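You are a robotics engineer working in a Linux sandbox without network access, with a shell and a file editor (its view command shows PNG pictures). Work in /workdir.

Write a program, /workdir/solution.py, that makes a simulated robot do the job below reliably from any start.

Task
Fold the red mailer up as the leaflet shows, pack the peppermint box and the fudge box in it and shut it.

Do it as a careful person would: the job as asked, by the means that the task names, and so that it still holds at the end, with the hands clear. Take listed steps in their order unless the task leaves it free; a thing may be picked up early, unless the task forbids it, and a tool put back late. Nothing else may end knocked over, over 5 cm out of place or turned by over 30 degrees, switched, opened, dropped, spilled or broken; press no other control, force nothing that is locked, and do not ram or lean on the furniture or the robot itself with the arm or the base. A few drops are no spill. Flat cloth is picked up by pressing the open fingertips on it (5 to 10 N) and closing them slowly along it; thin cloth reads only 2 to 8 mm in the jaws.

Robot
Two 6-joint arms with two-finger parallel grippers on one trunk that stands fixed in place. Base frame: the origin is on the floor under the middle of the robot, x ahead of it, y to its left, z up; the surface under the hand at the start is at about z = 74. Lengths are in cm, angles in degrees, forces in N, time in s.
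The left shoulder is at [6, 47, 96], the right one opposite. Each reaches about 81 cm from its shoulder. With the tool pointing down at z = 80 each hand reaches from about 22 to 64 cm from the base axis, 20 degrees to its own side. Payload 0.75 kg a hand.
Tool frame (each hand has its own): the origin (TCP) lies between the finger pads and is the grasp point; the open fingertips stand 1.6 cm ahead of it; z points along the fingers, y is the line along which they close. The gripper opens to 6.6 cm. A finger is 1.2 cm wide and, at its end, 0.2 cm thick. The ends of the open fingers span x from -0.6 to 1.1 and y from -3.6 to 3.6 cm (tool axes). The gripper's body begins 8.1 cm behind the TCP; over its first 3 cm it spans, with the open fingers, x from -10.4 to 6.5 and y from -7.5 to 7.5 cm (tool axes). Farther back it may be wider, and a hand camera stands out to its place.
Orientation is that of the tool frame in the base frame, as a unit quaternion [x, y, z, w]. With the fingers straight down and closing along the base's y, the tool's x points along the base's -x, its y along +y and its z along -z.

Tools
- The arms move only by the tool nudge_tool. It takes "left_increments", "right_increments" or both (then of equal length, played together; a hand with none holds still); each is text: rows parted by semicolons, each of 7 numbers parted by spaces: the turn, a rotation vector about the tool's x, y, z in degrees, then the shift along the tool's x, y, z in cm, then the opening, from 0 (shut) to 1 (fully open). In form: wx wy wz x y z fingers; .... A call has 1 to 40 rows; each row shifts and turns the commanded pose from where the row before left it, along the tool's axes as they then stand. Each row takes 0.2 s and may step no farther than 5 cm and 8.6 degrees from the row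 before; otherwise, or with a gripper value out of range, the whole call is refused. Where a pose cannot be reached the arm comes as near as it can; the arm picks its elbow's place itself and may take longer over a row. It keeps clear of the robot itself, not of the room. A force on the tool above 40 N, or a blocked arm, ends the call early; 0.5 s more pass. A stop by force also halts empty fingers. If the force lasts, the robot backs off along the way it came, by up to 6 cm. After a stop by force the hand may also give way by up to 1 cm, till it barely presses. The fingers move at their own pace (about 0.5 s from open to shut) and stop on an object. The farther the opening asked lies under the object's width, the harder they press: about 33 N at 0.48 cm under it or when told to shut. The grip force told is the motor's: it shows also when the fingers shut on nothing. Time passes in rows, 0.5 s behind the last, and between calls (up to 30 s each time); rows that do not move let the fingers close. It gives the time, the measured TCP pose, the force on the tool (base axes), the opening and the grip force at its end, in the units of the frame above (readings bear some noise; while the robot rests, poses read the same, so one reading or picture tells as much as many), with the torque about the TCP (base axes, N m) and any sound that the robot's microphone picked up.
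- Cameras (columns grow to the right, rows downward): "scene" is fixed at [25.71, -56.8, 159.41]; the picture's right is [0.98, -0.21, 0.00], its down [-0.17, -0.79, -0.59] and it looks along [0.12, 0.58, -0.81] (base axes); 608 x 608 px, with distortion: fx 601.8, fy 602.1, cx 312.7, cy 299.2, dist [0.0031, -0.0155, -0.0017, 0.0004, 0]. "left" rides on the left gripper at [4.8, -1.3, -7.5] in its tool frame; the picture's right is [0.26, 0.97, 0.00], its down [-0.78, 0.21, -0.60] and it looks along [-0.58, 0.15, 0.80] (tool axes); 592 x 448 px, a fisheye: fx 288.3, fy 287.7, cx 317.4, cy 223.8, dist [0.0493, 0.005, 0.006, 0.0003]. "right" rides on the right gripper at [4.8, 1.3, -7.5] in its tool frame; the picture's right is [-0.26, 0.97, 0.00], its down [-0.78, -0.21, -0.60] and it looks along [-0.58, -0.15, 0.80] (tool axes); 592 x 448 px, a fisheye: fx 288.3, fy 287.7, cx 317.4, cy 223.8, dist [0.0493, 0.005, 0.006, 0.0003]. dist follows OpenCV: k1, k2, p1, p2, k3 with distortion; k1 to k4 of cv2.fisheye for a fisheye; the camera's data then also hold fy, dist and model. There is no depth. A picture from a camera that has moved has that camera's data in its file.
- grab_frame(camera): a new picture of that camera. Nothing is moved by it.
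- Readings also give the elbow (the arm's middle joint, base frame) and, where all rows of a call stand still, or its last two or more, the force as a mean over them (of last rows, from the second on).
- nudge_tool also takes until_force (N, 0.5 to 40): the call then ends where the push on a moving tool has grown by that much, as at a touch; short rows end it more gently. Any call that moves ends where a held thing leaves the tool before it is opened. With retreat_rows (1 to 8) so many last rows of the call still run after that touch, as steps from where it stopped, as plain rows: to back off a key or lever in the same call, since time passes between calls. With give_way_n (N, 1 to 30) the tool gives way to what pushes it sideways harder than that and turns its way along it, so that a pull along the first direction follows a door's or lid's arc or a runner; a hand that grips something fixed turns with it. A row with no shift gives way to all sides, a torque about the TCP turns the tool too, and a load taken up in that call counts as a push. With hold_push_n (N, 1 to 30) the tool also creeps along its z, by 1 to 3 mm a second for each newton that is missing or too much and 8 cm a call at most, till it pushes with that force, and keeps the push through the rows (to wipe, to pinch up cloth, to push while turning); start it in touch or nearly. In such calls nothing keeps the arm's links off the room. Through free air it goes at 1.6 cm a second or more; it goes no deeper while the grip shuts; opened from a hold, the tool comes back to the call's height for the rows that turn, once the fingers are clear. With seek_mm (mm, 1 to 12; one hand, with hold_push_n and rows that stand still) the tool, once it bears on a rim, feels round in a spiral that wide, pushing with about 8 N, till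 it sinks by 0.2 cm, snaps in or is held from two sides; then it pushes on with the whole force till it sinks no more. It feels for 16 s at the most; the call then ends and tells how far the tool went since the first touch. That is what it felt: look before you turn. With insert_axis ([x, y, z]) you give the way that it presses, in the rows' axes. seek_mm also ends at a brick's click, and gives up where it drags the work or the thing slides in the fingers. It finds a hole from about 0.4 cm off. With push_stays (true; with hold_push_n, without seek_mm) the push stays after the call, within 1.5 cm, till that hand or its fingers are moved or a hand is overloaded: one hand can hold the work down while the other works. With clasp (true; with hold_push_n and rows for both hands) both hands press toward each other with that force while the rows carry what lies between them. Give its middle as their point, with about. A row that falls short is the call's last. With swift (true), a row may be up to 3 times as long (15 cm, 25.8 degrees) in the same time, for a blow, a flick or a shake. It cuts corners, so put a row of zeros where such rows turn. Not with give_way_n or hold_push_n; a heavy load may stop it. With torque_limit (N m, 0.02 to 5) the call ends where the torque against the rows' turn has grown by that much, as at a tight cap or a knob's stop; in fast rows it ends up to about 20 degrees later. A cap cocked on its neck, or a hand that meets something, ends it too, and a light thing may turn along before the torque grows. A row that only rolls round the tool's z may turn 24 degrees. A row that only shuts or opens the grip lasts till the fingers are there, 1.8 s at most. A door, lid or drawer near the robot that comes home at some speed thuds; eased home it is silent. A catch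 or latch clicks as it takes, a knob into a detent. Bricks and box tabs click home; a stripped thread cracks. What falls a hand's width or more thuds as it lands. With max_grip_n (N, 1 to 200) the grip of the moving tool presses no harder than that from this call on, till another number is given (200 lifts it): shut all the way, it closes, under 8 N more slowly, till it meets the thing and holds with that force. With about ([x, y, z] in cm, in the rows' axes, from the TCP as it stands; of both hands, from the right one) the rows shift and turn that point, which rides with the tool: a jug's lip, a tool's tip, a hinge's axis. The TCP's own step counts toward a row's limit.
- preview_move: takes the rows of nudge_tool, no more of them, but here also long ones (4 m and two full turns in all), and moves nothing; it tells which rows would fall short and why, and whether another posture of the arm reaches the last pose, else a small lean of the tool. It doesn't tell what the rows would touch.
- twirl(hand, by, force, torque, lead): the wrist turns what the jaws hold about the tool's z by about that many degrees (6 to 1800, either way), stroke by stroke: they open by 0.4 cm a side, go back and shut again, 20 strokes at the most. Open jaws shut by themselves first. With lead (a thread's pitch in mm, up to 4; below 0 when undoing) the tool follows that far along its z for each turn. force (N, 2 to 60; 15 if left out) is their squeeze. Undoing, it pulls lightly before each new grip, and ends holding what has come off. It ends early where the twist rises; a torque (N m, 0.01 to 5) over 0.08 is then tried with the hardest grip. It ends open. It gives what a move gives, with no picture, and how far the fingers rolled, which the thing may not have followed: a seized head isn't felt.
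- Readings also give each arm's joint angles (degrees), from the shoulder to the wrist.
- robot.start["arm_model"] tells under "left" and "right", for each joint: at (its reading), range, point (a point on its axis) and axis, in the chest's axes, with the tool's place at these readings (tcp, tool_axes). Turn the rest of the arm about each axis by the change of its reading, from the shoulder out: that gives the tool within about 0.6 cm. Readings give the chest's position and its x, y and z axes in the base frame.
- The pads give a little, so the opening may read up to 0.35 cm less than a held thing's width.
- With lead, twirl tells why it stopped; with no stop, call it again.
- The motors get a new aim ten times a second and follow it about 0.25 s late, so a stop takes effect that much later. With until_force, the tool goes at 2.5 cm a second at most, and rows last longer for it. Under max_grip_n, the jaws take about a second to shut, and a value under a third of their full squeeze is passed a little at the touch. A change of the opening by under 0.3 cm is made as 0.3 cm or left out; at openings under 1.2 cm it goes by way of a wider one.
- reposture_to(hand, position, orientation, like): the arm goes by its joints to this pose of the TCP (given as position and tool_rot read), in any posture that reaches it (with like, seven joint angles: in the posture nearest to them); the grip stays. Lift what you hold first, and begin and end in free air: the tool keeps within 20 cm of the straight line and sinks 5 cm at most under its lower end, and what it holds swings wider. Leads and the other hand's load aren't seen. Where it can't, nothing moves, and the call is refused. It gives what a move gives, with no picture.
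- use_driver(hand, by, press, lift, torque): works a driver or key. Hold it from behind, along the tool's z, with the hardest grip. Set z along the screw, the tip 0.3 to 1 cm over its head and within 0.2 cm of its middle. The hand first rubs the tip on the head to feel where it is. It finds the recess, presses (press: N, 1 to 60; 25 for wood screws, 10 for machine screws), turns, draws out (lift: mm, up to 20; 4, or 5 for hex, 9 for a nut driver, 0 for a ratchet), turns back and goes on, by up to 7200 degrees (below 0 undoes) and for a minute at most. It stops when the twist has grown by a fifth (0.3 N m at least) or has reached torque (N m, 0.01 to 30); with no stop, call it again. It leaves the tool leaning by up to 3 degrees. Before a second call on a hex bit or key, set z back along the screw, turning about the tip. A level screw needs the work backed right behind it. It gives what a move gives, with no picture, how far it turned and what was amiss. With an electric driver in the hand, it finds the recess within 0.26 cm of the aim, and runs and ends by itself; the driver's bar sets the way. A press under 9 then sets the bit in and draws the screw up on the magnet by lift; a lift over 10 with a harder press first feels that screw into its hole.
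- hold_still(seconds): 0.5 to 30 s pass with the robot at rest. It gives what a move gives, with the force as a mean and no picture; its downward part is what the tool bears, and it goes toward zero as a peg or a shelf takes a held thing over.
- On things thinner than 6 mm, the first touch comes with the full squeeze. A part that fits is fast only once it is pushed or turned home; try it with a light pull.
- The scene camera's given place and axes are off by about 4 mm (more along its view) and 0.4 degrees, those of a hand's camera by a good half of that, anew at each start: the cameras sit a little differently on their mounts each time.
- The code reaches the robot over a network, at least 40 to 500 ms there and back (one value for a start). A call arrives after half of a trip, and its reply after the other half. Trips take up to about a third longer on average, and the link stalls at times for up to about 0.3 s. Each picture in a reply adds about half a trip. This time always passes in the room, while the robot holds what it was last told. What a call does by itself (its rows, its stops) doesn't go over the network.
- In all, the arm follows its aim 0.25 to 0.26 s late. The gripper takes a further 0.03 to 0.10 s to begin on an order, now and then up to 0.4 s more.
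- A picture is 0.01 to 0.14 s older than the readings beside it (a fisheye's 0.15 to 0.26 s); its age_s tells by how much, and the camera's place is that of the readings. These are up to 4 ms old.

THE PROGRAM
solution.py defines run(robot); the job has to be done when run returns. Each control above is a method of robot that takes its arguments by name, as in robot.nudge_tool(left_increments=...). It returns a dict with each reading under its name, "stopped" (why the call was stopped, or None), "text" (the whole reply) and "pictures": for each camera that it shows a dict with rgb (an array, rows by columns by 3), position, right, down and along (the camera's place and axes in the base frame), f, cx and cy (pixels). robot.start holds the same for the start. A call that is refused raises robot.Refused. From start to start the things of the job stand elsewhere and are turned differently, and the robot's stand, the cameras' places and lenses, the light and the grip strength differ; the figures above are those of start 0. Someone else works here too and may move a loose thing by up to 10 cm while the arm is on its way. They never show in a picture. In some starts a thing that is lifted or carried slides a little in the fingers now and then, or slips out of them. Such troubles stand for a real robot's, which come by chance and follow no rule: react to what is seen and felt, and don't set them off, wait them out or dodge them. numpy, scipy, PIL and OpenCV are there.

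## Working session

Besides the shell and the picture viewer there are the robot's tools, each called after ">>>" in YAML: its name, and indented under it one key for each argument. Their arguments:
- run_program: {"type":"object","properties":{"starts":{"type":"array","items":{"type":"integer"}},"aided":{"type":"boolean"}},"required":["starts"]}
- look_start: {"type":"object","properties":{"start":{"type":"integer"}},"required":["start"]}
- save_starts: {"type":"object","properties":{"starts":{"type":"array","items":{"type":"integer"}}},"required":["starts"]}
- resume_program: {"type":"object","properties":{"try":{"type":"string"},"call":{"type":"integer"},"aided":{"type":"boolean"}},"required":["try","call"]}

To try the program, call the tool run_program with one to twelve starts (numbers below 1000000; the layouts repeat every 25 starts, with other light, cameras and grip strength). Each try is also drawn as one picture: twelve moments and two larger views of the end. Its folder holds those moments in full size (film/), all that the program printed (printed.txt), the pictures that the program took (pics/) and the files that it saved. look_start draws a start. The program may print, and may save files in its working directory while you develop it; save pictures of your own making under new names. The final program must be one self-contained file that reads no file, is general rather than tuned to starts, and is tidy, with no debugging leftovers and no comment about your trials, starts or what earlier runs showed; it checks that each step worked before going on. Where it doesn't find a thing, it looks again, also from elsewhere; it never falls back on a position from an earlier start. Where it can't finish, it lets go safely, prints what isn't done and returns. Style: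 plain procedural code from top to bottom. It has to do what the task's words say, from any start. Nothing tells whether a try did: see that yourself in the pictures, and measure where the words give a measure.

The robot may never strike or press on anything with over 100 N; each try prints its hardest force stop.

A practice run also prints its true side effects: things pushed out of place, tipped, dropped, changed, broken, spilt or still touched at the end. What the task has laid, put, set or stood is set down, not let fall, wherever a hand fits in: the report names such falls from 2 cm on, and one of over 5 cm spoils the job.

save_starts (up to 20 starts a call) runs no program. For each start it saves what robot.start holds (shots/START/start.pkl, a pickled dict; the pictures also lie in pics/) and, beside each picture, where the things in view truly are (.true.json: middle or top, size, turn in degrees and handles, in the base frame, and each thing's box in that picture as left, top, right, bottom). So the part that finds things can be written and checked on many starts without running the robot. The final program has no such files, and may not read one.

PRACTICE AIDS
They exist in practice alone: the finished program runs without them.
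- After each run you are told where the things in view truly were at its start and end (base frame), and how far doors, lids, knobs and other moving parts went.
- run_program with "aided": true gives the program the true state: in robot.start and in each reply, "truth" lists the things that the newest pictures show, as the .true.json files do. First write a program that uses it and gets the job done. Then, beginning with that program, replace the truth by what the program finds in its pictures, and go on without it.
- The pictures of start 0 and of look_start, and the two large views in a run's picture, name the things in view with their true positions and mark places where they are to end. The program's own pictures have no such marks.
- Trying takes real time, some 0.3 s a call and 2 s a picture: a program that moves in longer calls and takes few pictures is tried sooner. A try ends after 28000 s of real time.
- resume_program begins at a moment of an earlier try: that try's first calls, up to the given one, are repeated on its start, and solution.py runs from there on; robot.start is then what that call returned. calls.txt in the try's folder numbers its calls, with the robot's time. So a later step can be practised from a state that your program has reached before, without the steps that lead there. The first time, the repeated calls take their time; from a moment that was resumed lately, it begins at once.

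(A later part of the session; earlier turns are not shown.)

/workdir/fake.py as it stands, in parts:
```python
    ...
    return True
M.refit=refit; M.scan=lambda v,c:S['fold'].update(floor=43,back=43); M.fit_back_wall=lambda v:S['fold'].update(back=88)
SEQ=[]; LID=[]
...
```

```bash
cd /workdir; sed -i 's/update(back=88)/update(back=86)/' fake.py; python3 fake.py 2>&1 | tail -2
```

```text
shut    t=1187  l: lo[ -1 -97  18 -82] hi[46 88 87 56] jump5 plat2.1 r: lo[-17   0  49 -51] hi[26 88 69 53] jump5 plat10.8 apart 13.0 press_lid
```

>>> run_program:
  starts: [104,106,109,9,15,7,8,18,24,43]
  aided: true

```text
start 104: the program ran to its end; ended at 672 s after 342 calls; force stops 0; side effects: post box left back ear is still touched; picture: runs/080_start104/film.png
truly, at the start (base frame, cm): red mailer middle [31.0, -7.3, 74.1], turned -60.0 degrees; peppermint box middle [33.6, 28.5, 74.8], turned 134.0 degrees; red mailer inside top [31.3, -7.1, 74.3], turned -60.0 degrees; fudge box middle [25.6, -47.7, 74.9], turned -54.0 degrees; red mailer right inner wall middle [41.1, -24.4, 74.1], turned to 0.0 degrees (shut 90.0, open 0.0); red mailer right wall top middle [39.3, -21.5, 74.1], turned to 0.0 degrees (shut 90.0, open 0.0); red mailer right outer wall middle [37.6, -18.5, 74.1], turned to -0.0 degrees (shut 90.0, open 0.0); red mailer right front ear middle [29.6, -22.0, 74.1], turned to -0.0 degrees (shut 90.0, open 0.0); red mailer right back ear middle [44.5, -13.2, 74.1], turned to 0.0 degrees (shut 90.0, open 0.0); red mailer left back ear middle [32.4, 7.5, 74.1], turned to 0.0 degrees (shut 90.0, open 0.0); red mailer left outer wall middle [24.4, 3.9, 74.1], turned to -0.0 degrees (shut 90.0, open 0.0); red mailer left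 wall top middle [22.6, 6.9, 74.1], turned to 0.0 degrees (shut 90.0, open 0.0); red mailer left inner wall middle [20.9, 9.9, 74.1], turned to 0.0 degrees (shut 90.0, open 0.0); red mailer left lid wing middle [40.5, 11.1, 74.1], turned to 0.0 degrees (shut 90.0, open 0.0); red mailer left front ear middle [17.4, -1.3, 74.1], turned to -0.0 degrees (shut 90.0, open 0.0); red mailer back wall middle [38.6, -2.8, 74.1], turned to -0.0 degrees (shut 90.0, open 0.0)
truly, at the end (base frame, cm): red mailer middle [36.1, 1.3, 74.2], turned -75.0 degrees; peppermint box middle [49.0, 41.7, 74.8], turned 121.0 degrees; red mailer inside top [36.5, 1.4, 74.3], turned -75.0 degrees; fudge box middle [48.8, -42.0, 74.9], turned 120.0 degrees; red mailer left back ear middle [36.9, 11.4, 77.3], turned to 87.5 degrees (shut 90.0, open 0.0); red mailer left outer wall middle [32.8, 13.9, 74.2], turned to 0.6 degrees (shut 90.0, open 0.0); red mailer left lid wing middle [39.4, 13.6, 86.0], turned to 0.3 degrees (shut 90.0, open 0.0); red mailer left wall top middle [31.9, 17.2, 74.2], turned to 0.0 degrees (shut 90.0, open 0.0); red mailer left front ear middle [27.1, 11.3, 77.2], turned to -10.9 degrees (shut 90.0, open 0.0); red mailer back wall middle [41.8, 2.8, 77.3], turned to 86.8 degrees (shut 90.0, open 0.0); red mailer left inner wall middle [31.0, 20.6, 74.2], turned to -0.0 degrees (shut 90.0, open 0.0); red mailer lid middle [42.3, 2.9, 85.9], turned to -0.3 degrees (shut 90.0, open 0.0); red mailer front wall middle [30.6, -0.2, 77.3], turned to 88.1 degrees (shut 90.0, open 0.0); red mailer right wall top middle [38.6, -7.9, 80.5], turned to 90.1 degrees (shut 90.0, open 0.0); red mailer right lid wing middle [45.1, -7.7, 86.0], turned to 0.1 degrees (shut 90.0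, open 0.0); red mailer right front ear middle [35.4, -8.7, 77.3], turned to 89.5 degrees (shut 90.0, open 0.0)
truly, parts that move: red mailer right inner wall turns from 90 (shut) to 0 (open) degrees: 0 at the start, 0 to 109.3 on the way, 89.2 at the end; red mailer right wall top turns from 90 (shut) to 0 (open) degrees: 0 at the start, 0 to 98.2 on the way, 90.1 at the end; red mailer right outer wall turns from 90 (shut) to 0 (open) degrees: -0 at the start, -0 to 90.7 on the way, 89.5 at the end; red mailer right front ear turns from 90 (shut) to 0 (open) degrees: -0 at the start, -24.1 to 172 on the way, 89.5 at the end; red mailer right back ear turns from 90 (shut) to 0 (open) degrees: 0 at the start, -0.1 to 172 on the way, 89.5 at the end; red mailer left back ear turns from 90 (shut) to 0 (open) degrees: 0 at the start, 0 to 172 on the way, 87.5 at the end; red mailer left outer wall turns from 90 (shut) to 0 (open) degrees: -0 at the start, -0 to 4.7 on the way, 0.6 at the end; red mailer left wall top turns from 90 (shut) to 0 (open) degrees: 0 at the start, 0 to 0 on the way, 0 at the end

start 106: the program ran to its end; ended at 807 s after 326 calls; force stops 0; side effects: post box left back ear is still touched; picture: runs/080_start106/film.png
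truly, at the start (base frame, cm): red mailer middle [36.2, 6.0, 74.1], turned -99.0 degrees; peppermint box middle [55.4, 28.0, 74.8], turned 163.0 degrees; red mailer inside top [36.6, 6.0, 74.3], turned -99.0 degrees; fudge box middle [46.2, -30.6, 74.9], turned 29.0 degrees; red mailer right inner wall middle [32.9, -13.6, 74.1], turned to 0.0 degrees (shut 90.0, open 0.0); red mailer left outer wall middle [38.3, 18.9, 74.1], turned to -0.0 degrees (shut 90.0, open 0.0); red mailer right wall top middle [33.5, -10.2, 74.1], turned to 0.0 degrees (shut 90.0, open 0.0); red mailer left wall top middle [38.9, 22.3, 74.1], turned to 0.0 degrees (shut 90.0, open 0.0); red mailer right back ear middle [42.7, -7.2, 74.1], turned to 0.0 degrees (shut 90.0, open 0.0); red mailer right outer wall middle [34.0, -6.8, 74.1], turned to -0.0 degrees (shut 90.0, open 0.0); red mailer left back ear middle [46.7, 16.4, 74.1], turned to 0.0 degrees (shut 90.0, open 0.0); red mailer left inner wall middle [39.5, 25.7, 74.1], turned to 0.0 degrees (shut 90.0, open 0.0); red mailer left front ear middle [29.6, 19.3, 74.1], turned to -0.0 degrees (shut 90.0, open 0.0); red mailer back wall middle [44.9, 4.6, 74.1], turned to -0.0 degrees (shut 90.0, open 0.0); red mailer front wall middle [27.5, 7.5, 74.1], turned to 0.0 degrees (shut 90.0, open 0.0); red mailer right lid wing middle [51.6, -7.7, 74.1], turned to 0.0 degrees (shut 90.0, open 0.0)
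truly, at the end (base frame, cm): red mailer middle [36.2, 1.7, 74.2], turned -75.0 degrees; peppermint box middle [55.4, 28.0, 74.8], turned 163.0 degrees; red mailer inside top [36.6, 1.8, 74.3], turned -75.0 degrees; fudge box middle [49.0, -42.0, 74.9], turned 80.0 degrees; red mailer left back ear middle [36.9, 11.8, 77.4], turned to 88.1 degrees (shut 90.0, open 0.0); red mailer left outer wall middle [32.8, 14.3, 74.2], turned to 0.2 degrees (shut 90.0, open 0.0); red mailer left lid wing middle [39.5, 14.0, 86.0], turned to 0.9 degrees (shut 90.0, open 0.0); red mailer left wall top middle [31.8, 17.6, 74.2], turned to 0.1 degrees (shut 90.0, open 0.0); red mailer left front ear middle [26.9, 11.6, 77.2], turned to -13.2 degrees (shut 90.0, open 0.0); red mailer back wall middle [41.9, 3.3, 77.3], turned to 86.0 degrees (shut 90.0, open 0.0); red mailer left inner wall middle [30.9, 20.9, 74.3], turned to 0.0 degrees (shut 90.0, open 0.0); red mailer lid middle [42.5, 3.4, 85.9], turned to -0.3 degrees (shut 90.0, open 0.0); red mailer front wall middle [30.6, 0.2, 77.3], turned to 88.1 degrees (shut 90.0, open 0.0); red mailer right wall top middle [38.7, -7.5, 80.4], turned to 92.9 degrees (shut 90.0, open 0.0); red mailer right lid wing middle [45.4, -7.2, 85.9], turned to 0.1 degrees (shut 90.0, open 0.0); red mailer right front ear middle [35.6, -8.3, 77.2], turned to 90.0 degrees (shut 90.0, open 0.0)
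truly, parts that move: red mailer right inner wall turns from 90 (shut) to 0 (open) degrees: 0 at the start, 0 to 107.7 on the way, 86.4 at the end; red mailer left outer wall turns from 90 (shut) to 0 (open) degrees: -0 at the start, -0 to 4.5 on the way, 0.2 at the end; red mailer right wall top turns from 90 (shut) to 0 (open) degrees: 0 at the start, 0 to 97.5 on the way, 92.9 at the end; red mailer left wall top turns from 90 (shut) to 0 (open) degrees: 0 at the start, 0 to 0.3 on the way, 0.1 at the end; red mailer right back ear turns from 90 (shut) to 0 (open) degrees: 0 at the start, 0 to 172 on the way, 89.9 at the end; red mailer right outer wall turns from 90 (shut) to 0 (open) degrees: -0 at the start, -0 to 91 on the way, 89.6 at the end; red mailer left back ear turns from 90 (shut) to 0 (open) degrees: 0 at the start, 0 to 172 on the way, 88.1 at the end; red mailer left inner wall turns from 90 (shut) to 0 (open) degrees: 0 at the start, 0 to 0.1 on the way, 0 at the end

start 109: the program ran to its end; ended at 714 s after 353 calls; force stops 0; side effects: post box left back ear is still touched; picture: runs/080_start109/film.png
truly, at the start (base frame, cm): red mailer middle [31.9, 6.9, 74.1], turned -83.0 degrees; peppermint box middle [38.8, 36.2, 74.8], turned 104.0 degrees; red mailer inside top [32.3, 6.9, 74.3], turned -83.0 degrees; fudge box middle [29.4, -35.4, 74.9], turned -71.0 degrees; red mailer right wall top middle [33.9, -9.5, 74.1], turned to 0.0 degrees (shut 90.0, open 0.0); red mailer right outer wall middle [33.5, -6.1, 74.1], turned to -0.0 degrees (shut 90.0, open 0.0); red mailer right inner wall middle [34.3, -12.9, 74.1], turned to 0.0 degrees (shut 90.0, open 0.0); red mailer right back ear middle [41.9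, -4.0, 74.1], turned to 0.0 degrees (shut 90.0, open 0.0); red mailer right front ear middle [24.7, -6.1, 74.1], turned to -0.0 degrees (shut 90.0, open 0.0); red mailer left wall top middle [30.0, 23.2, 74.1], turned to 0.0 degrees (shut 90.0, open 0.0); red mailer left inner wall middle [29.6, 26.6, 74.1], turned to 0.0 degrees (shut 90.0, open 0.0); red mailer left outer wall middle [30.4, 19.8, 74.1], turned to -0.0 degrees (shut 90.0, open 0.0); red mailer left back ear middle [39.1, 19.8, 74.1], turned to 0.0 degrees (shut 90.0, open 0.0); red mailer right lid wing middle [50.6, -2.0, 74.1], turned to 0.0 degrees (shut 90.0, open 0.0); red mailer back wall middle [40.7, 7.9, 74.1], turned to -0.0 degrees (shut 90.0, open 0.0); red mailer left front ear middle [21.9, 17.8, 74.1], turned to -0.0 degrees (shut 90.0, open 0.0)
truly, at the end (base frame, cm): red mailer middle [37.2, 3.1, 74.1], turned -73.0 degrees; peppermint box middle [48.4, 42.3, 74.8], turned -84.0 degrees; red mailer inside top [37.6, 3.2, 74.3], turned -73.0 degrees; fudge box middle [49.6, -41.4, 74.9], turned -83.0 degrees; red mailer left back ear middle [37.5, 13.3, 77.3], turned to 85.3 degrees (shut 90.0, open 0.0); red mailer left outer wall middle [33.3, 15.5, 74.2], turned to 0.3 degrees (shut 90.0, open 0.0); red mailer left lid wing middle [40.0, 15.5, 86.0], turned to 0.6 degrees (shut 90.0, open 0.0); red mailer left front ear middle [28.1, 12.8, 77.2], turned to -0.9 degrees (shut 90.0, open 0.0); red mailer left wall top middle [32.3, 18.8, 74.2], turned to 0.8 degrees (shut 90.0, open 0.0); red mailer back wall middle [42.8, 4.8, 77.3], turned to 86.4 degrees (shut 90.0, open 0.0); red mailer left inner wall middle [31.3, 22.1, 74.3], turned to 0.2 degrees (shut 90.0, open 0.0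); red mailer lid middle [43.3, 5.0, 85.9], turned to -0.3 degrees (shut 90.0, open 0.0); red mailer front wall middle [31.7, 1.4, 77.3], turned to 88.1 degrees (shut 90.0, open 0.0); red mailer right wall top middle [40.0, -6.0, 80.4], turned to 90.9 degrees (shut 90.0, open 0.0); red mailer right lid wing middle [46.6, -5.5, 86.0], turned to 0.1 degrees (shut 90.0, open 0.0); red mailer right front ear middle [36.9, -7.0, 77.2], turned to 89.5 degrees (shut 90.0, open 0.0)
truly, parts that move: red mailer right wall top turns from 90 (shut) to 0 (open) degrees: 0 at the start, 0 to 92 on the way, 90.9 at the end; red mailer right outer wall turns from 90 (shut) to 0 (open) degrees: -0 at the start, -0 to 91.4 on the way, 89.5 at the end; red mailer right inner wall turns from 90 (shut) to 0 (open) degrees: 0 at the start, 0 to 110.5 on the way, 88.4 at the end; red mailer right back ear turns from 90 (shut) to 0 (open) degrees: 0 at the start, -0.1 to 172 on the way, 89.5 at the end; red mailer right front ear turns from 90 (shut) to 0 (open) degrees: -0 at the start, -11.5 to 172 on the way, 89.5 at the end; red mailer left wall top turns from 90 (shut) to 0 (open) degrees: 0 at the start, 0 to 1 on the way, 0.8 at the end; red mailer left inner wall turns from 90 (shut) to 0 (open) degrees: 0 at the start, 0 to 0.3 on the way, 0.2 at the end; red mailer left outer wall turns from 90 (shut) to 0 (open) degrees: -0 at the start, -0 to 2.4 on the way, 0.3 at the end

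start 9: the program ran to its end; ended at 661 s after 328 calls; force stops 0; side effects: post box left back ear is still touched; picture: runs/080_start9/film.png
truly, at the start (base frame, cm): red mailer middle [31.9, 6.9, 74.1], turned -83.0 degrees; peppermint box middle [38.8, 36.2, 74.8], turned 104.0 degrees; red mailer inside top [32.3, 6.9, 74.3], turned -83.0 degrees; fudge box middle [29.4, -35.4, 74.9], turned -71.0 degrees; red mailer right inner wall middle [34.3, -12.9, 74.1], turned to 0.0 degrees (shut 90.0, open 0.0); red mailer right wall top middle [33.9, -9.5, 74.1], turned to 0.0 degrees (shut 90.0, open 0.0); red mailer right back ear middle [41.9, -4.0, 74.1], turned to 0.0 degrees (shut 90.0, open 0.0); red mailer right outer wall middle [33.5, -6.1, 74.1], turned to -0.0 degrees (shut 90.0, open 0.0); red mailer right lid wing middle [50.6, -2.0, 74.1], turned to 0.0 degrees (shut 90.0, open 0.0); red mailer right front ear middle [24.7, -6.1, 74.1], turned to -0.0 degrees (shut 90.0, open 0.0); red mailer left back ear middle [39.1, 19.8, 74.1], turned to 0.0 degrees (shut 90.0, open 0.0); red mailer back wall middle [40.7, 7.9, 74.1], turned to -0.0 degrees (shut 90.0, open 0.0); red mailer left inner wall middle [29.6, 26.6, 74.1], turned to 0.0 degrees (shut 90.0, open 0.0); red mailer left wall top middle [30.0, 23.2, 74.1], turned to 0.0 degrees (shut 90.0, open 0.0); red mailer left lid wing middle [48.0, 19.9, 74.1], turned to 0.0 degrees (shut 90.0, open 0.0); red mailer left outer wall middle [30.4, 19.8, 74.1], turned to -0.0 degrees (shut 90.0, open 0.0)
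truly, at the end (base frame, cm): red mailer middle [36.3, 2.3, 74.2], turned -73.0 degrees; peppermint box middle [48.6, 42.4, 74.8], turned -84.0 degrees; red mailer inside top [36.7, 2.4, 74.3], turned -73.0 degrees; fudge box middle [49.5, -41.1, 74.9], turned -84.0 degrees; red mailer left back ear middle [36.7, 12.5, 77.3], turned to 88.1 degrees (shut 90.0, open 0.0); red mailer left outer wall middle [32.5, 14.7, 74.2], turned to 0.3 degrees (shut 90.0, open 0.0); red mailer left lid wing middle [39.3, 14.8, 85.9], turned to 0.1 degrees (shut 90.0, open 0.0); red mailer left wall top middle [31.4, 18.1, 74.2], turned to 0.0 degrees (shut 90.0, open 0.0); red mailer left front ear middle [26.7, 11.9, 77.2], turned to -13.3 degrees (shut 90.0, open 0.0); red mailer back wall middle [41.9, 4.1, 77.3], turned to 85.7 degrees (shut 90.0, open 0.0); red mailer left inner wall middle [30.4, 21.3, 74.2], turned to -0.0 degrees (shut 90.0, open 0.0); red mailer lid middle [42.6, 4.3, 85.9], turned to -0.3 degrees (shut 90.0, open 0.0); red mailer front wall middle [30.8, 0.6, 77.3], turned to 88.1 degrees (shut 90.0, open 0.0); red mailer right wall top middle [39.1, -6.8, 80.5], turned to 90.7 degrees (shut 90.0, open 0.0); red mailer right lid wing middle [45.8, -6.3, 85.9], turned to 0.1 degrees (shut 90.0, open 0.0); red mailer right front ear middle [36.0, -7.7, 77.3], turned to 89.5 degrees (shut 90.0, open 0.0)
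truly, parts that move: red mailer right inner wall turns from 90 (shut) to 0 (open) degrees: 0 at the start, 0 to 109.6 on the way, 88.6 at the end; red mailer right wall top turns from 90 (shut) to 0 (open) degrees: 0 at the start, 0 to 97 on the way, 90.7 at the end; red mailer right back ear turns from 90 (shut) to 0 (open) degrees: 0 at the start, 0 to 172 on the way, 89.5 at the end; red mailer right outer wall turns from 90 (shut) to 0 (open) degrees: -0 at the start, -0 to 90.9 on the way, 89.5 at the end; red mailer right lid wing turns from 90 (shut) to 0 (open) degrees: 0 at the start, 0 to 0.1 on the way, 0.1 at the end; red mailer right front ear turns from 90 (shut) to 0 (open) degrees: -0 at the start, -27.8 to 172 on the way, 89.5 at the end; red mailer left back ear turns from 90 (shut) to 0 (open) degrees: 0 at the start, 0 to 172 on the way, 88.1 at the end; red mailer back wall turns from 90 (shut) to 0 (open) degrees: -0 at the start, -0 to 86.1 on the way, 85.7 at the end

start 15: the program ran to its end; ended at 706 s after 350 calls; force stops 0; side effects: post box left back ear is still touched; picture: runs/080_start15/film.png
truly, at the start (base frame, cm): red mailer middle [35.5, -8.2, 74.1], turned -69.0 degrees; peppermint box middle [45.2, 34.8, 74.8], turned -130.0 degrees; red mailer inside top [35.9, -8.1, 74.3], turned -69.0 degrees; fudge box middle [52.9, -36.2, 74.9], turned 13.0 degrees; red mailer right outer wall middle [40.2, -20.3, 74.1], turned to -0.0 degrees (shut 90.0, open 0.0); red mailer right wall top middle [41.5, -23.6, 74.1], turned to 0.0 degrees (shut 90.0, open 0.0); red mailer right front ear middle [31.8, -22.5, 74.1], turned to -0.0 degrees (shut 90.0, open 0.0); red mailer right back ear middle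 [47.9, -16.2, 74.1], turned to 0.0 degrees (shut 90.0, open 0.0); red mailer right inner wall middle [42.8, -26.8, 74.1], turned to 0.0 degrees (shut 90.0, open 0.0); red mailer front wall middle [27.3, -11.4, 74.1], turned to 0.0 degrees (shut 90.0, open 0.0); red mailer back wall middle [43.7, -5.0, 74.1], turned to -0.0 degrees (shut 90.0, open 0.0); red mailer right lid wing middle [55.8, -12.1, 74.1], turned to 0.0 degrees (shut 90.0, open 0.0); red mailer left wall top middle [29.5, 7.1, 74.1], turned to 0.0 degrees (shut 90.0, open 0.0); red mailer left inner wall middle [28.2, 10.3, 74.1], turned to 0.0 degrees (shut 90.0, open 0.0); red mailer lid middle [51.8, -1.8, 74.1], turned to -0.0 degrees (shut 90.0, open 0.0); red mailer left outer wall middle [30.8, 3.9, 74.1], turned to -0.0 degrees (shut 90.0, open 0.0)
truly, at the end (base frame, cm): red mailer middle [35.1, 1.9, 74.2], turned -77.0 degrees; peppermint box middle [49.1, 41.4, 74.8], turned 112.0 degrees; red mailer inside top [35.5, 2.0, 74.3], turned -77.0 degrees; fudge box middle [52.9, -36.2, 74.9], turned 13.0 degrees; red mailer left back ear middle [36.2, 11.9, 77.3], turned to 88.1 degrees (shut 90.0, open 0.0); red mailer left outer wall middle [32.2, 14.6, 74.2], turned to 0.3 degrees (shut 90.0, open 0.0); red mailer left lid wing middle [38.7, 14.0, 86.0], turned to 0.1 degrees (shut 90.0, open 0.0); red mailer left wall top middle [31.4, 18.0, 74.3], turned to -0.0 degrees (shut 90.0, open 0.0); red mailer left front ear middle [26.3, 12.1, 77.2], turned to -12.8 degrees (shut 90.0, open 0.0); red mailer back wall middle [40.7, 3.2, 77.3], turned to 87.8 degrees (shut 90.0, open 0.0); red mailer left inner wall middle [30.7, 21.3, 74.3], turned to -0.0 degrees (shut 90.0, open 0.0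); red mailer front wall middle [29.5, 0.6, 77.3], turned to 88.2 degrees (shut 90.0, open 0.0); red mailer lid middle [41.1, 3.2, 86.0], turned to -0.6 degrees (shut 90.0, open 0.0); red mailer right wall top middle [37.2, -7.4, 80.4], turned to 93.6 degrees (shut 90.0, open 0.0); red mailer right lid wing middle [43.6, -7.5, 86.0], turned to 0.1 degrees (shut 90.0, open 0.0); red mailer right front ear middle [34.1, -8.1, 77.2], turned to 89.5 degrees (shut 90.0, open 0.0)
truly, parts that move: red mailer right outer wall turns from 90 (shut) to 0 (open) degrees: -0 at the start, -0 to 91 on the way, 89.6 at the end; red mailer right wall top turns from 90 (shut) to 0 (open) degrees: 0 at the start, 0 to 98.4 on the way, 93.6 at the end; red mailer right front ear turns from 90 (shut) to 0 (open) degrees: -0 at the start, -27.2 to 172 on the way, 89.5 at the end; red mailer right back ear turns from 90 (shut) to 0 (open) degrees: 0 at the start, -0.1 to 172 on the way, 89.5 at the end; red mailer right inner wall turns from 90 (shut) to 0 (open) degrees: 0 at the start, 0 to 109.6 on the way, 85.7 at the end; red mailer front wall turns from 90 (shut) to 0 (open) degrees: 0 at the start, 0 to 147.7 on the way, 88.2 at the end; red mailer back wall turns from 90 (shut) to 0 (open) degrees: -0 at the start, -0.1 to 88.4 on the way, 87.8 at the end; red mailer right lid wing turns from 90 (shut) to 0 (open) degrees: 0 at the start, 0 to 0.2 on the way, 0.1 at the end

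start 7: the program ran to its end; ended at 734 s after 339 calls; force stops 0; side effects: post box left back ear is still touched; picture: runs/080_start7/film.png
truly, at the start (base frame, cm): red mailer middle [35.3, -4.2, 74.1], turned -81.0 degrees; peppermint box middle [45.3, 26.8, 74.8], turned -57.0 degrees; red mailer inside top [35.7, -4.2, 74.3], turned -81.0 degrees; fudge box middle [53.4, -30.3, 74.9], turned 10.0 degrees; red mailer right wall top middle [38.0, -20.5, 74.1], turned to 0.0 degrees (shut 90.0, open 0.0); red mailer right inner wall middle [38.6, -23.9, 74.1], turned to 0.0 degrees (shut 90.0, open 0.0); red mailer right outer wall middle [37.4, -17.1, 74.1], turned to -0.0 degrees (shut 90.0, open 0.0); red mailer right front ear middle [28.7, -17.5, 74.1], turned to -0.0 degrees (shut 90.0, open 0.0); red mailer right back ear middle [45.8, -14.7, 74.1], turned to 0.0 degrees (shut 90.0, open 0.0); red mailer left front ear middle [24.8, 6.2, 74.1], turned to -0.0 degrees (shut 90.0, open 0.0); red mailer left wall top middle [32.6, 12.0, 74.1], turned to 0.0 degrees (shut 90.0, open 0.0); red mailer left outer wall middle [33.2, 8.6, 74.1], turned to -0.0 degrees (shut 90.0, open 0.0); red mailer left inner wall middle [32.0, 15.4, 74.1], turned to 0.0 degrees (shut 90.0, open 0.0); red mailer front wall middle [26.6, -5.7, 74.1], turned to 0.0 degrees (shut 90.0, open 0.0); red mailer left back ear middle [41.9, 9.0, 74.1], turned to 0.0 degrees (shut 90.0, open 0.0); red mailer back wall middle [44.0, -2.8, 74.1], turned to -0.0 degrees (shut 90.0, open 0.0)
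truly, at the end (base frame, cm): red mailer middle [35.8, 1.0, 74.2], turned -77.0 degrees; peppermint box middle [49.3, 41.5, 74.8], turned 99.0 degrees; red mailer inside top [36.2, 1.1, 74.3], turned -77.0 degrees; fudge box middle [48.8, -41.8, 74.9], turned 99.0 degrees; red mailer left back ear middle [36.9, 11.1, 77.3], turned to 88.3 degrees (shut 90.0, open 0.0); red mailer left outer wall middle [32.8, 13.6, 74.2], turned to 0.4 degrees (shut 90.0, open 0.0); red mailer left lid wing middle [39.6, 13.2, 85.9], turned to 0.1 degrees (shut 90.0, open 0.0); red mailer left wall top middle [32.0, 17.0, 74.2], turned to -0.0 degrees (shut 90.0, open 0.0); red mailer left front ear middle [26.9, 11.1, 77.1], turned to -12.7 degrees (shut 90.0, open 0.0); red mailer back wall middle [41.5, 2.3, 77.3], turned to 85.8 degrees (shut 90.0, open 0.0); red mailer left inner wall middle [31.2, 20.4, 74.2], turned to -0.0 degrees (shut 90.0, open 0.0); red mailer lid middle [42.2, 2.5, 85.9], turned to -0.6 degrees (shut 90.0, open 0.0); red mailer front wall middle [30.2, -0.3, 77.3], turned to 88.1 degrees (shut 90.0, open 0.0); red mailer right wall top middle [38.0, -8.3, 80.5], turned to 90.2 degrees (shut 90.0, open 0.0); red mailer right lid wing middle [44.7, -8.2, 85.9], turned to 0.1 degrees (shut 90.0, open 0.0); red mailer right front ear middle [34.8, -9.0, 77.2], turned to 89.6 degrees (shut 90.0, open 0.0)
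truly, parts that move: red mailer right wall top turns from 90 (shut) to 0 (open) degrees: 0 at the start, 0 to 95.2 on the way, 90.2 at the end; red mailer right inner wall turns from 90 (shut) to 0 (open) degrees: 0 at the start, 0 to 109.3 on the way, 89.2 at the end; red mailer right outer wall turns from 90 (shut) to 0 (open) degrees: -0 at the start, -0 to 91.1 on the way, 89.6 at the end; red mailer right front ear turns from 90 (shut) to 0 (open) degrees: -0 at the start, -26.9 to 172 on the way, 89.6 at the end; red mailer right back ear turns from 90 (shut) to 0 (open) degrees: 0 at the start, -0.1 to 172 on the way, 89.7 at the end; red mailer left front ear turns from 90 (shut) to 0 (open) degrees: -0 at the start, -26.9 to 0.2 on the way, -12.7 at the end; red mailer left wall top turns from 90 (shut) to 0 (open) degrees: 0 at the start, 0 to 0 on the way, -0 at the end; red mailer left outer wall turns from 90 (shut) to 0 (open) degrees: -0 at the start, -0 to 4.6 on the way, 0.4 at the end

start 8: the program ran to its end; ended at 750 s after 328 calls; force stops 0; side effects: post box left back ear is still touched; picture: runs/080_start8/film.png
truly, at the start (base frame, cm): red mailer middle [33.4, -6.8, 74.1], turned -93.0 degrees; peppermint box middle [28.7, 28.8, 74.8], turned -50.0 degrees; red mailer inside top [33.8, -6.8, 74.3], turned -93.0 degrees; fudge box middle [24.2, -44.9, 74.9], turned -22.0 degrees; red mailer left outer wall middle [34.1, 6.2, 74.1], turned to -0.0 degrees (shut 90.0, open 0.0); red mailer left wall top middle [34.3, 9.7, 74.1], turned to 0.0 degrees (shut 90.0, open 0.0); red mailer left inner wall middle [34.5, 13.1, 74.1], turned to 0.0 degrees (shut 90.0, open 0.0); red mailer left back ear middle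 [42.7, 4.7, 74.1], turned to 0.0 degrees (shut 90.0, open 0.0); red mailer left front ear middle [25.4, 5.7, 74.1], turned to -0.0 degrees (shut 90.0, open 0.0); red mailer back wall middle [42.2, -7.3, 74.1], turned to -0.0 degrees (shut 90.0, open 0.0); red mailer front wall middle [24.6, -6.3, 74.1], turned to 0.0 degrees (shut 90.0, open 0.0); red mailer left lid wing middle [51.5, 3.2, 74.1], turned to 0.0 degrees (shut 90.0, open 0.0); red mailer right wall top middle [32.4, -23.2, 74.1], turned to 0.0 degrees (shut 90.0, open 0.0); red mailer right inner wall middle [32.2, -26.6, 74.1], turned to 0.0 degrees (shut 90.0, open 0.0); red mailer right outer wall middle [32.6, -19.7, 74.1], turned to -0.0 degrees (shut 90.0, open 0.0); red mailer right back ear middle [41.4, -19.2, 74.1], turned to 0.0 degrees (shut 90.0, open 0.0)
truly, at the end (base frame, cm): red mailer middle [35.7, 1.1, 74.2], turned -80.0 degrees; peppermint box middle [48.9, 41.3, 74.8], turned -93.0 degrees; red mailer inside top [36.0, 1.2, 74.3], turned -80.0 degrees; fudge box middle [48.2, -42.3, 74.9], turned 87.0 degrees; red mailer left back ear middle [37.2, 11.0, 77.3], turned to 91.3 degrees (shut 90.0, open 0.0); red mailer left outer wall middle [33.3, 13.9, 74.2], turned to 0.2 degrees (shut 90.0, open 0.0); red mailer left lid wing middle [39.9, 13.1, 86.0], turned to 0.5 degrees (shut 90.0, open 0.0); red mailer left front ear middle [27.3, 11.7, 77.2], turned to -12.2 degrees (shut 90.0, open 0.0); red mailer left wall top middle [32.7, 17.3, 74.2], turned to 0.0 degrees (shut 90.0, open 0.0); red mailer back wall middle [41.4, 2.1, 77.3], turned to 86.8 degrees (shut 90.0, open 0.0); red mailer left inner wall middle [32.0, 20.7, 74.2], turned to -0.0 degrees (shut 90.0,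 open 0.0); red mailer lid middle [41.9, 2.2, 85.9], turned to -0.6 degrees (shut 90.0, open 0.0); red mailer front wall middle [30.0, 0.0, 77.3], turned to 88.1 degrees (shut 90.0, open 0.0); red mailer right wall top middle [37.4, -8.3, 80.4], turned to 93.3 degrees (shut 90.0, open 0.0); red mailer right lid wing middle [43.9, -8.6, 86.0], turned to 0.0 degrees (shut 90.0, open 0.0); red mailer right front ear middle [34.2, -8.8, 77.2], turned to 90.0 degrees (shut 90.0, open 0.0)
truly, parts that move: red mailer left outer wall turns from 90 (shut) to 0 (open) degrees: -0 at the start, -0 to 4.6 on the way, 0.2 at the end; red mailer left wall top turns from 90 (shut) to 0 (open) degrees: 0 at the start, 0 to 0 on the way, 0 at the end; red mailer left inner wall turns from 90 (shut) to 0 (open) degrees: 0 at the start, 0 to 0 on the way, -0 at the end; red mailer left back ear turns from 90 (shut) to 0 (open) degrees: 0 at the start, 0 to 172 on the way, 91.3 at the end; red mailer left front ear turns from 90 (shut) to 0 (open) degrees: -0 at the start, -26.2 to 0.3 on the way, -12.2 at the end; red mailer back wall turns from 90 (shut) to 0 (open) degrees: -0 at the start, -0.1 to 87 on the way, 86.8 at the end; red mailer front wall turns from 90 (shut) to 0 (open) degrees: 0 at the start, 0 to 147.3 on the way, 88.1 at the end; red mailer left lid wing turns from 90 (shut) to 0 (open) degrees: 0 at the start, 0 to 0.6 on the way, 0.5 at the end

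start 18: the program ran to its end; ended at 643 s after 328 calls; force stops 0; side effects: post box left back ear is still touched; picture: runs/080_start18/film.png
truly, at the start (base frame, cm): red mailer middle [26.7, 2.4, 74.1], turned -66.0 degrees; peppermint box middle [47.8, 40.5, 74.8], turned 7.0 degrees; red mailer inside top [27.1, 2.6, 74.3], turned -66.0 degrees; fudge box middle [52.3, -30.0, 74.9], turned 149.0 degrees; red mailer left lid wing middle [38.3, 19.6, 74.1], turned to 0.0 degrees (shut 90.0, open 0.0); red mailer left back ear middle [29.8, 16.9, 74.1], turned to 0.0 degrees (shut 90.0, open 0.0); red mailer right outer wall middle [32.0, -9.5, 74.1], turned to -0.0 degrees (shut 90.0, open 0.0); red mailer right front ear middle [23.7, -12.1, 74.1], turned to -0.0 degrees (shut 90.0, open 0.0); red mailer right wall top middle [33.4, -12.7, 74.1], turned to 0.0 degrees (shut 90.0, open 0.0); red mailer right inner wall middle [34.8, -15.8, 74.1], turned to 0.0 degrees (shut 90.0, open 0.0); red mailer lid middle [42.7, 9.5, 74.1], turned to -0.0 degrees (shut 90.0, open 0.0); red mailer front wall middle [18.7, -1.1, 74.1], turned to 0.0 degrees (shut 90.0, open 0.0); red mailer right back ear middle [39.5, -5.0, 74.1], turned to 0.0 degrees (shut 90.0, open 0.0); red mailer left wall top middle [20.1, 17.5, 74.1], turned to 0.0 degrees (shut 90.0, open 0.0); red mailer left outer wall middle [21.5, 14.3, 74.1], turned to -0.0 degrees (shut 90.0, open 0.0); red mailer left inner wall middle [18.7, 20.6, 74.1], turned to 0.0 degrees (shut 90.0, open 0.0)
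truly, at the end (base frame, cm): red mailer middle [36.5, 2.5, 74.1], turned -74.0 degrees; peppermint box middle [47.8, 40.5, 74.8], turned 7.0 degrees; red mailer inside top [36.9, 2.6, 74.3], turned -74.0 degrees; fudge box middle [48.9, -42.2, 74.9], turned 114.0 degrees; red mailer left back ear middle [37.2, 12.6, 77.3], turned to 87.1 degrees (shut 90.0, open 0.0); red mailer left outer wall middle [33.1, 15.0, 74.2], turned to 0.3 degrees (shut 90.0, open 0.0); red mailer left lid wing middle [39.8, 14.8, 86.0], turned to 0.5 degrees (shut 90.0, open 0.0); red mailer left wall top middle [32.1, 18.4, 74.2], turned to 0.0 degrees (shut 90.0, open 0.0); red mailer left front ear middle [27.3, 12.3, 77.1], turned to -12.2 degrees (shut 90.0, open 0.0); red mailer back wall middle [42.2, 4.0, 77.3], turned to 86.4 degrees (shut 90.0, open 0.0); red mailer left inner wall middle [31.2, 21.7, 74.2], turned to -0.0 degrees (shut 90.0, open 0.0); red mailer lid middle [42.7, 4.2, 85.9], turned to -0.5 degrees (shut 90.0, open 0.0); red mailer front wall middle [31.0, 0.9, 77.3], turned to 88.1 degrees (shut 90.0, open 0.0); red mailer right wall top middle [39.1, -6.7, 80.4], turned to 92.3 degrees (shut 90.0, open 0.0); red mailer right lid wing middle [45.7, -6.4, 86.0], turned to 0.1 degrees (shut 90.0, open 0.0); red mailer right front ear middle [35.9, -7.6, 77.2], turned to 89.6 degrees (shut 90.0, open 0.0)
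truly, parts that move: red mailer left lid wing turns from 90 (shut) to 0 (open) degrees: 0 at the start, 0 to 0.6 on the way, 0.5 at the end; red mailer left back ear turns from 90 (shut) to 0 (open) degrees: 0 at the start, 0 to 172 on the way, 87.1 at the end; red mailer right outer wall turns from 90 (shut) to 0 (open) degrees: -0 at the start, -0 to 91 on the way, 89.6 at the end; red mailer right front ear turns from 90 (shut) to 0 (open) degrees: -0 at the start, -26.2 to 172 on the way, 89.6 at the end; red mailer right wall top turns from 90 (shut) to 0 (open) degrees: 0 at the start, 0 to 97.9 on the way, 92.3 at the end; red mailer right inner wall turns from 90 (shut) to 0 (open) degrees: 0 at the start, 0 to 108.3 on the way, 87 at the end; red mailer lid turns from 90 (shut) to 0 (open) degrees: -0 at the start, -0.6 to 2.3 on the way, -0.5 at the end; red mailer front wall turns from 90 (shut) to 0 (open) degrees: 0 at the start, 0 to 147.3 on the way, 88.1 at the end

start 24: the program ran to its end; ended at 693 s after 323 calls; force stops 0; side effects: post box left back ear is still touched; picture: runs/080_start24/film.png
truly, at the start (base frame, cm): red mailer middle [34.5, -5.9, 74.1], turned -66.0 degrees; peppermint box middle [28.9, 25.2, 74.8], turned 26.0 degrees; red mailer inside top [34.9, -5.8, 74.3], turned -66.0 degrees; fudge box middle [39.6, -42.0, 74.9], turned -126.0 degrees; red mailer left back ear middle [37.5, 8.6, 74.1], turned to 0.0 degrees (shut 90.0, open 0.0); red mailer left outer wall middle [29.2, 5.9, 74.1], turned to -0.0 degrees (shut 90.0, open 0.0); red mailer left wall top middle [27.8, 9.1, 74.1], turned to 0.0 degrees (shut 90.0, open 0.0); red mailer right inner wall middle [42.7, -24.1,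 74.1], turned to 0.0 degrees (shut 90.0, open 0.0); red mailer left inner wall middle [26.4, 12.2, 74.1], turned to 0.0 degrees (shut 90.0, open 0.0); red mailer back wall middle [42.6, -2.3, 74.1], turned to -0.0 degrees (shut 90.0, open 0.0); red mailer left lid wing middle [46.0, 11.3, 74.1], turned to 0.0 degrees (shut 90.0, open 0.0); red mailer right wall top middle [41.3, -21.0, 74.1], turned to 0.0 degrees (shut 90.0, open 0.0); red mailer left front ear middle [21.7, 1.5, 74.1], turned to -0.0 degrees (shut 90.0, open 0.0); red mailer right front ear middle [31.5, -20.4, 74.1], turned to -0.0 degrees (shut 90.0, open 0.0); red mailer right outer wall middle [39.9, -17.8, 74.1], turned to -0.0 degrees (shut 90.0, open 0.0); red mailer lid middle [50.5, 1.2, 74.1], turned to -0.0 degrees (shut 90.0, open 0.0)
truly, at the end (base frame, cm): red mailer middle [35.8, 2.0, 74.2], turned -74.0 degrees; peppermint box middle [49.3, 41.4, 74.8], turned -65.0 degrees; red mailer inside top [36.2, 2.1, 74.3], turned -74.0 degrees; fudge box middle [39.6, -42.0, 74.9], turned -126.0 degrees; red mailer left back ear middle [36.3, 12.2, 77.3], turned to 86.5 degrees (shut 90.0, open 0.0); red mailer left outer wall middle [32.2, 14.5, 74.2], turned to 0.3 degrees (shut 90.0, open 0.0); red mailer left lid wing middle [38.8, 14.4, 86.0], turned to 0.7 degrees (shut 90.0, open 0.0); red mailer left wall top middle [31.2, 17.8, 74.2], turned to 0.1 degrees (shut 90.0, open 0.0); red mailer left front ear middle [26.6, 11.8, 77.2], turned to -8.7 degrees (shut 90.0, open 0.0); red mailer back wall middle [41.4, 3.7, 77.3], turned to 86.8 degrees (shut 90.0, open 0.0); red mailer left inner wall middle [30.2, 21.1, 74.2], turned to -0.0 degrees (shut 90.0, open 0.0); red mailer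 front wall middle [30.3, 0.4, 77.3], turned to 88.0 degrees (shut 90.0, open 0.0); red mailer lid middle [41.9, 3.8, 85.9], turned to -0.4 degrees (shut 90.0, open 0.0); red mailer right wall top middle [38.5, -7.1, 80.4], turned to 90.6 degrees (shut 90.0, open 0.0); red mailer right lid wing middle [45.0, -6.8, 86.0], turned to 0.1 degrees (shut 90.0, open 0.0); red mailer right front ear middle [35.4, -8.0, 77.2], turned to 89.5 degrees (shut 90.0, open 0.0)
truly, parts that move: red mailer left back ear turns from 90 (shut) to 0 (open) degrees: 0 at the start, 0 to 170 on the way, 86.5 at the end; red mailer left outer wall turns from 90 (shut) to 0 (open) degrees: -0 at the start, -0 to 4.8 on the way, 0.3 at the end; red mailer left wall top turns from 90 (shut) to 0 (open) degrees: 0 at the start, 0 to 0.2 on the way, 0.1 at the end; red mailer right inner wall turns from 90 (shut) to 0 (open) degrees: 0 at the start, 0 to 109.3 on the way, 88.8 at the end; red mailer left inner wall turns from 90 (shut) to 0 (open) degrees: 0 at the start, 0 to 0 on the way, -0 at the end; red mailer back wall turns from 90 (shut) to 0 (open) degrees: -0 at the start, -0.1 to 86.8 on the way, 86.8 at the end; red mailer left lid wing turns from 90 (shut) to 0 (open) degrees: 0 at the start, 0 to 0.8 on the way, 0.7 at the end; red mailer right wall top turns from 90 (shut) to 0 (open) degrees: 0 at the start, -0.1 to 94.6 on the way, 90.6 at the end

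start 43: the program ran to its end; ended at 670 s after 326 calls; force stops 0; side effects: post box left back ear is still touched; picture: runs/080_start43/film.png
truly, at the start (base frame, cm): red mailer middle [26.7, 2.4, 74.1], turned -66.0 degrees; peppermint box middle [47.8, 40.5, 74.8], turned 7.0 degrees; red mailer inside top [27.1, 2.6, 74.3], turned -66.0 degrees; fudge box middle [52.3, -30.0, 74.9], turned 149.0 degrees; red mailer left lid wing middle [38.3, 19.6, 74.1], turned to 0.0 degrees (shut 90.0, open 0.0); red mailer left back ear middle [29.8, 16.9, 74.1], turned to 0.0 degrees (shut 90.0, open 0.0); red mailer lid middle [42.7, 9.5, 74.1], turned to -0.0 degrees (shut 90.0, open 0.0); red mailer back wall middle [34.8, 6.0, 74.1], turned to -0.0 degrees (shut 90.0, open 0.0); red mailer tuck flap middle [50.3, 12.8, 74.1], turned to -0.0 degrees (shut 90.0, open 0.0); red mailer right outer wall middle [32.0, -9.5, 74.1], turned to -0.0 degrees (shut 90.0, open 0.0); red mailer left outer wall middle [21.5, 14.3, 74.1], turned to -0.0 degrees (shut 90.0, open 0.0); red mailer right front ear middle [23.7, -12.1, 74.1], turned to -0.0 degrees (shut 90.0, open 0.0); red mailer left wall top middle [20.1, 17.5, 74.1], turned to 0.0 degrees (shut 90.0, open 0.0); red mailer right wall top middle [33.4, -12.7, 74.1], turned to 0.0 degrees (shut 90.0, open 0.0); red mailer left inner wall middle [18.7, 20.6, 74.1], turned to 0.0 degrees (shut 90.0, open 0.0); red mailer right inner wall middle [34.8, -15.8, 74.1], turned to 0.0 degrees (shut 90.0, open 0.0)
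truly, at the end (base frame, cm): red mailer middle [36.4, 1.9, 74.2], turned -74.0 degrees; peppermint box middle [47.8, 40.5, 74.8], turned 7.0 degrees; red mailer inside top [36.7, 2.1, 74.3], turned -74.0 degrees; fudge box middle [48.8, -41.5, 74.9], turned 114.0 degrees; red mailer left back ear middle [36.9, 12.2, 77.3], turned to 85.9 degrees (shut 90.0, open 0.0); red mailer left outer wall middle [32.7, 14.4, 74.2], turned to 0.3 degrees (shut 90.0, open 0.0); red mailer left lid wing middle [39.5, 14.4, 85.9], turned to 0.1 degrees (shut 90.0, open 0.0); red mailer left wall top middle [31.7, 17.8, 74.2], turned to 0.0 degrees (shut 90.0, open 0.0); red mailer left front ear middle [27.0, 11.6, 77.2], turned to -11.7 degrees (shut 90.0, open 0.0); red mailer back wall middle [42.0, 3.6, 77.3], turned to 86.0 degrees (shut 90.0, open 0.0); red mailer left inner wall middle [30.8, 21.0, 74.2], turned to -0.0 degrees (shut 90.0, open 0.0); red mailer lid middle [42.6, 3.8, 85.9], turned to -0.3 degrees (shut 90.0, open 0.0); red mailer front wall middle [30.8, 0.3, 77.3], turned to 88.1 degrees (shut 90.0, open 0.0); red mailer right wall top middle [39.0, -7.2, 80.4], turned to 92.1 degrees (shut 90.0, open 0.0); red mailer right lid wing middle [45.7, -6.8, 86.0], turned to 0.1 degrees (shut 90.0, open 0.0); red mailer right front ear middle [35.9, -8.1, 77.3], turned to 90.0 degrees (shut 90.0, open 0.0)
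truly, parts that move: red mailer left lid wing turns from 90 (shut) to 0 (open) degrees: 0 at the start, 0 to 0.2 on the way, 0.1 at the end; red mailer left back ear turns from 90 (shut) to 0 (open) degrees: 0 at the start, -0.1 to 172 on the way, 85.9 at the end; red mailer lid turns from 90 (shut) to 0 (open) degrees: -0 at the start, -0.8 to 2.9 on the way, -0.3 at the end; red mailer back wall turns from 90 (shut) to 0 (open) degrees: -0 at the start, -0.2 to 86.8 on the way, 86 at the end; red mailer tuck flap turns from 90 (shut) to 0 (open) degrees: -0 at the start, -0 to -0 on the way, -0 at the end; red mailer right outer wall turns from 90 (shut) to 0 (open) degrees: -0 at the start, -0 to 91 on the way, 89.6 at the end; red mailer left outer wall turns from 90 (shut) to 0 (open) degrees: -0 at the start, -0 to 4.2 on the way, 0.3 at the end; red mailer right front ear turns from 90 (shut) to 0 (open) degrees: -0 at the start, -25.3 to 172 on the way, 90 at the end
```

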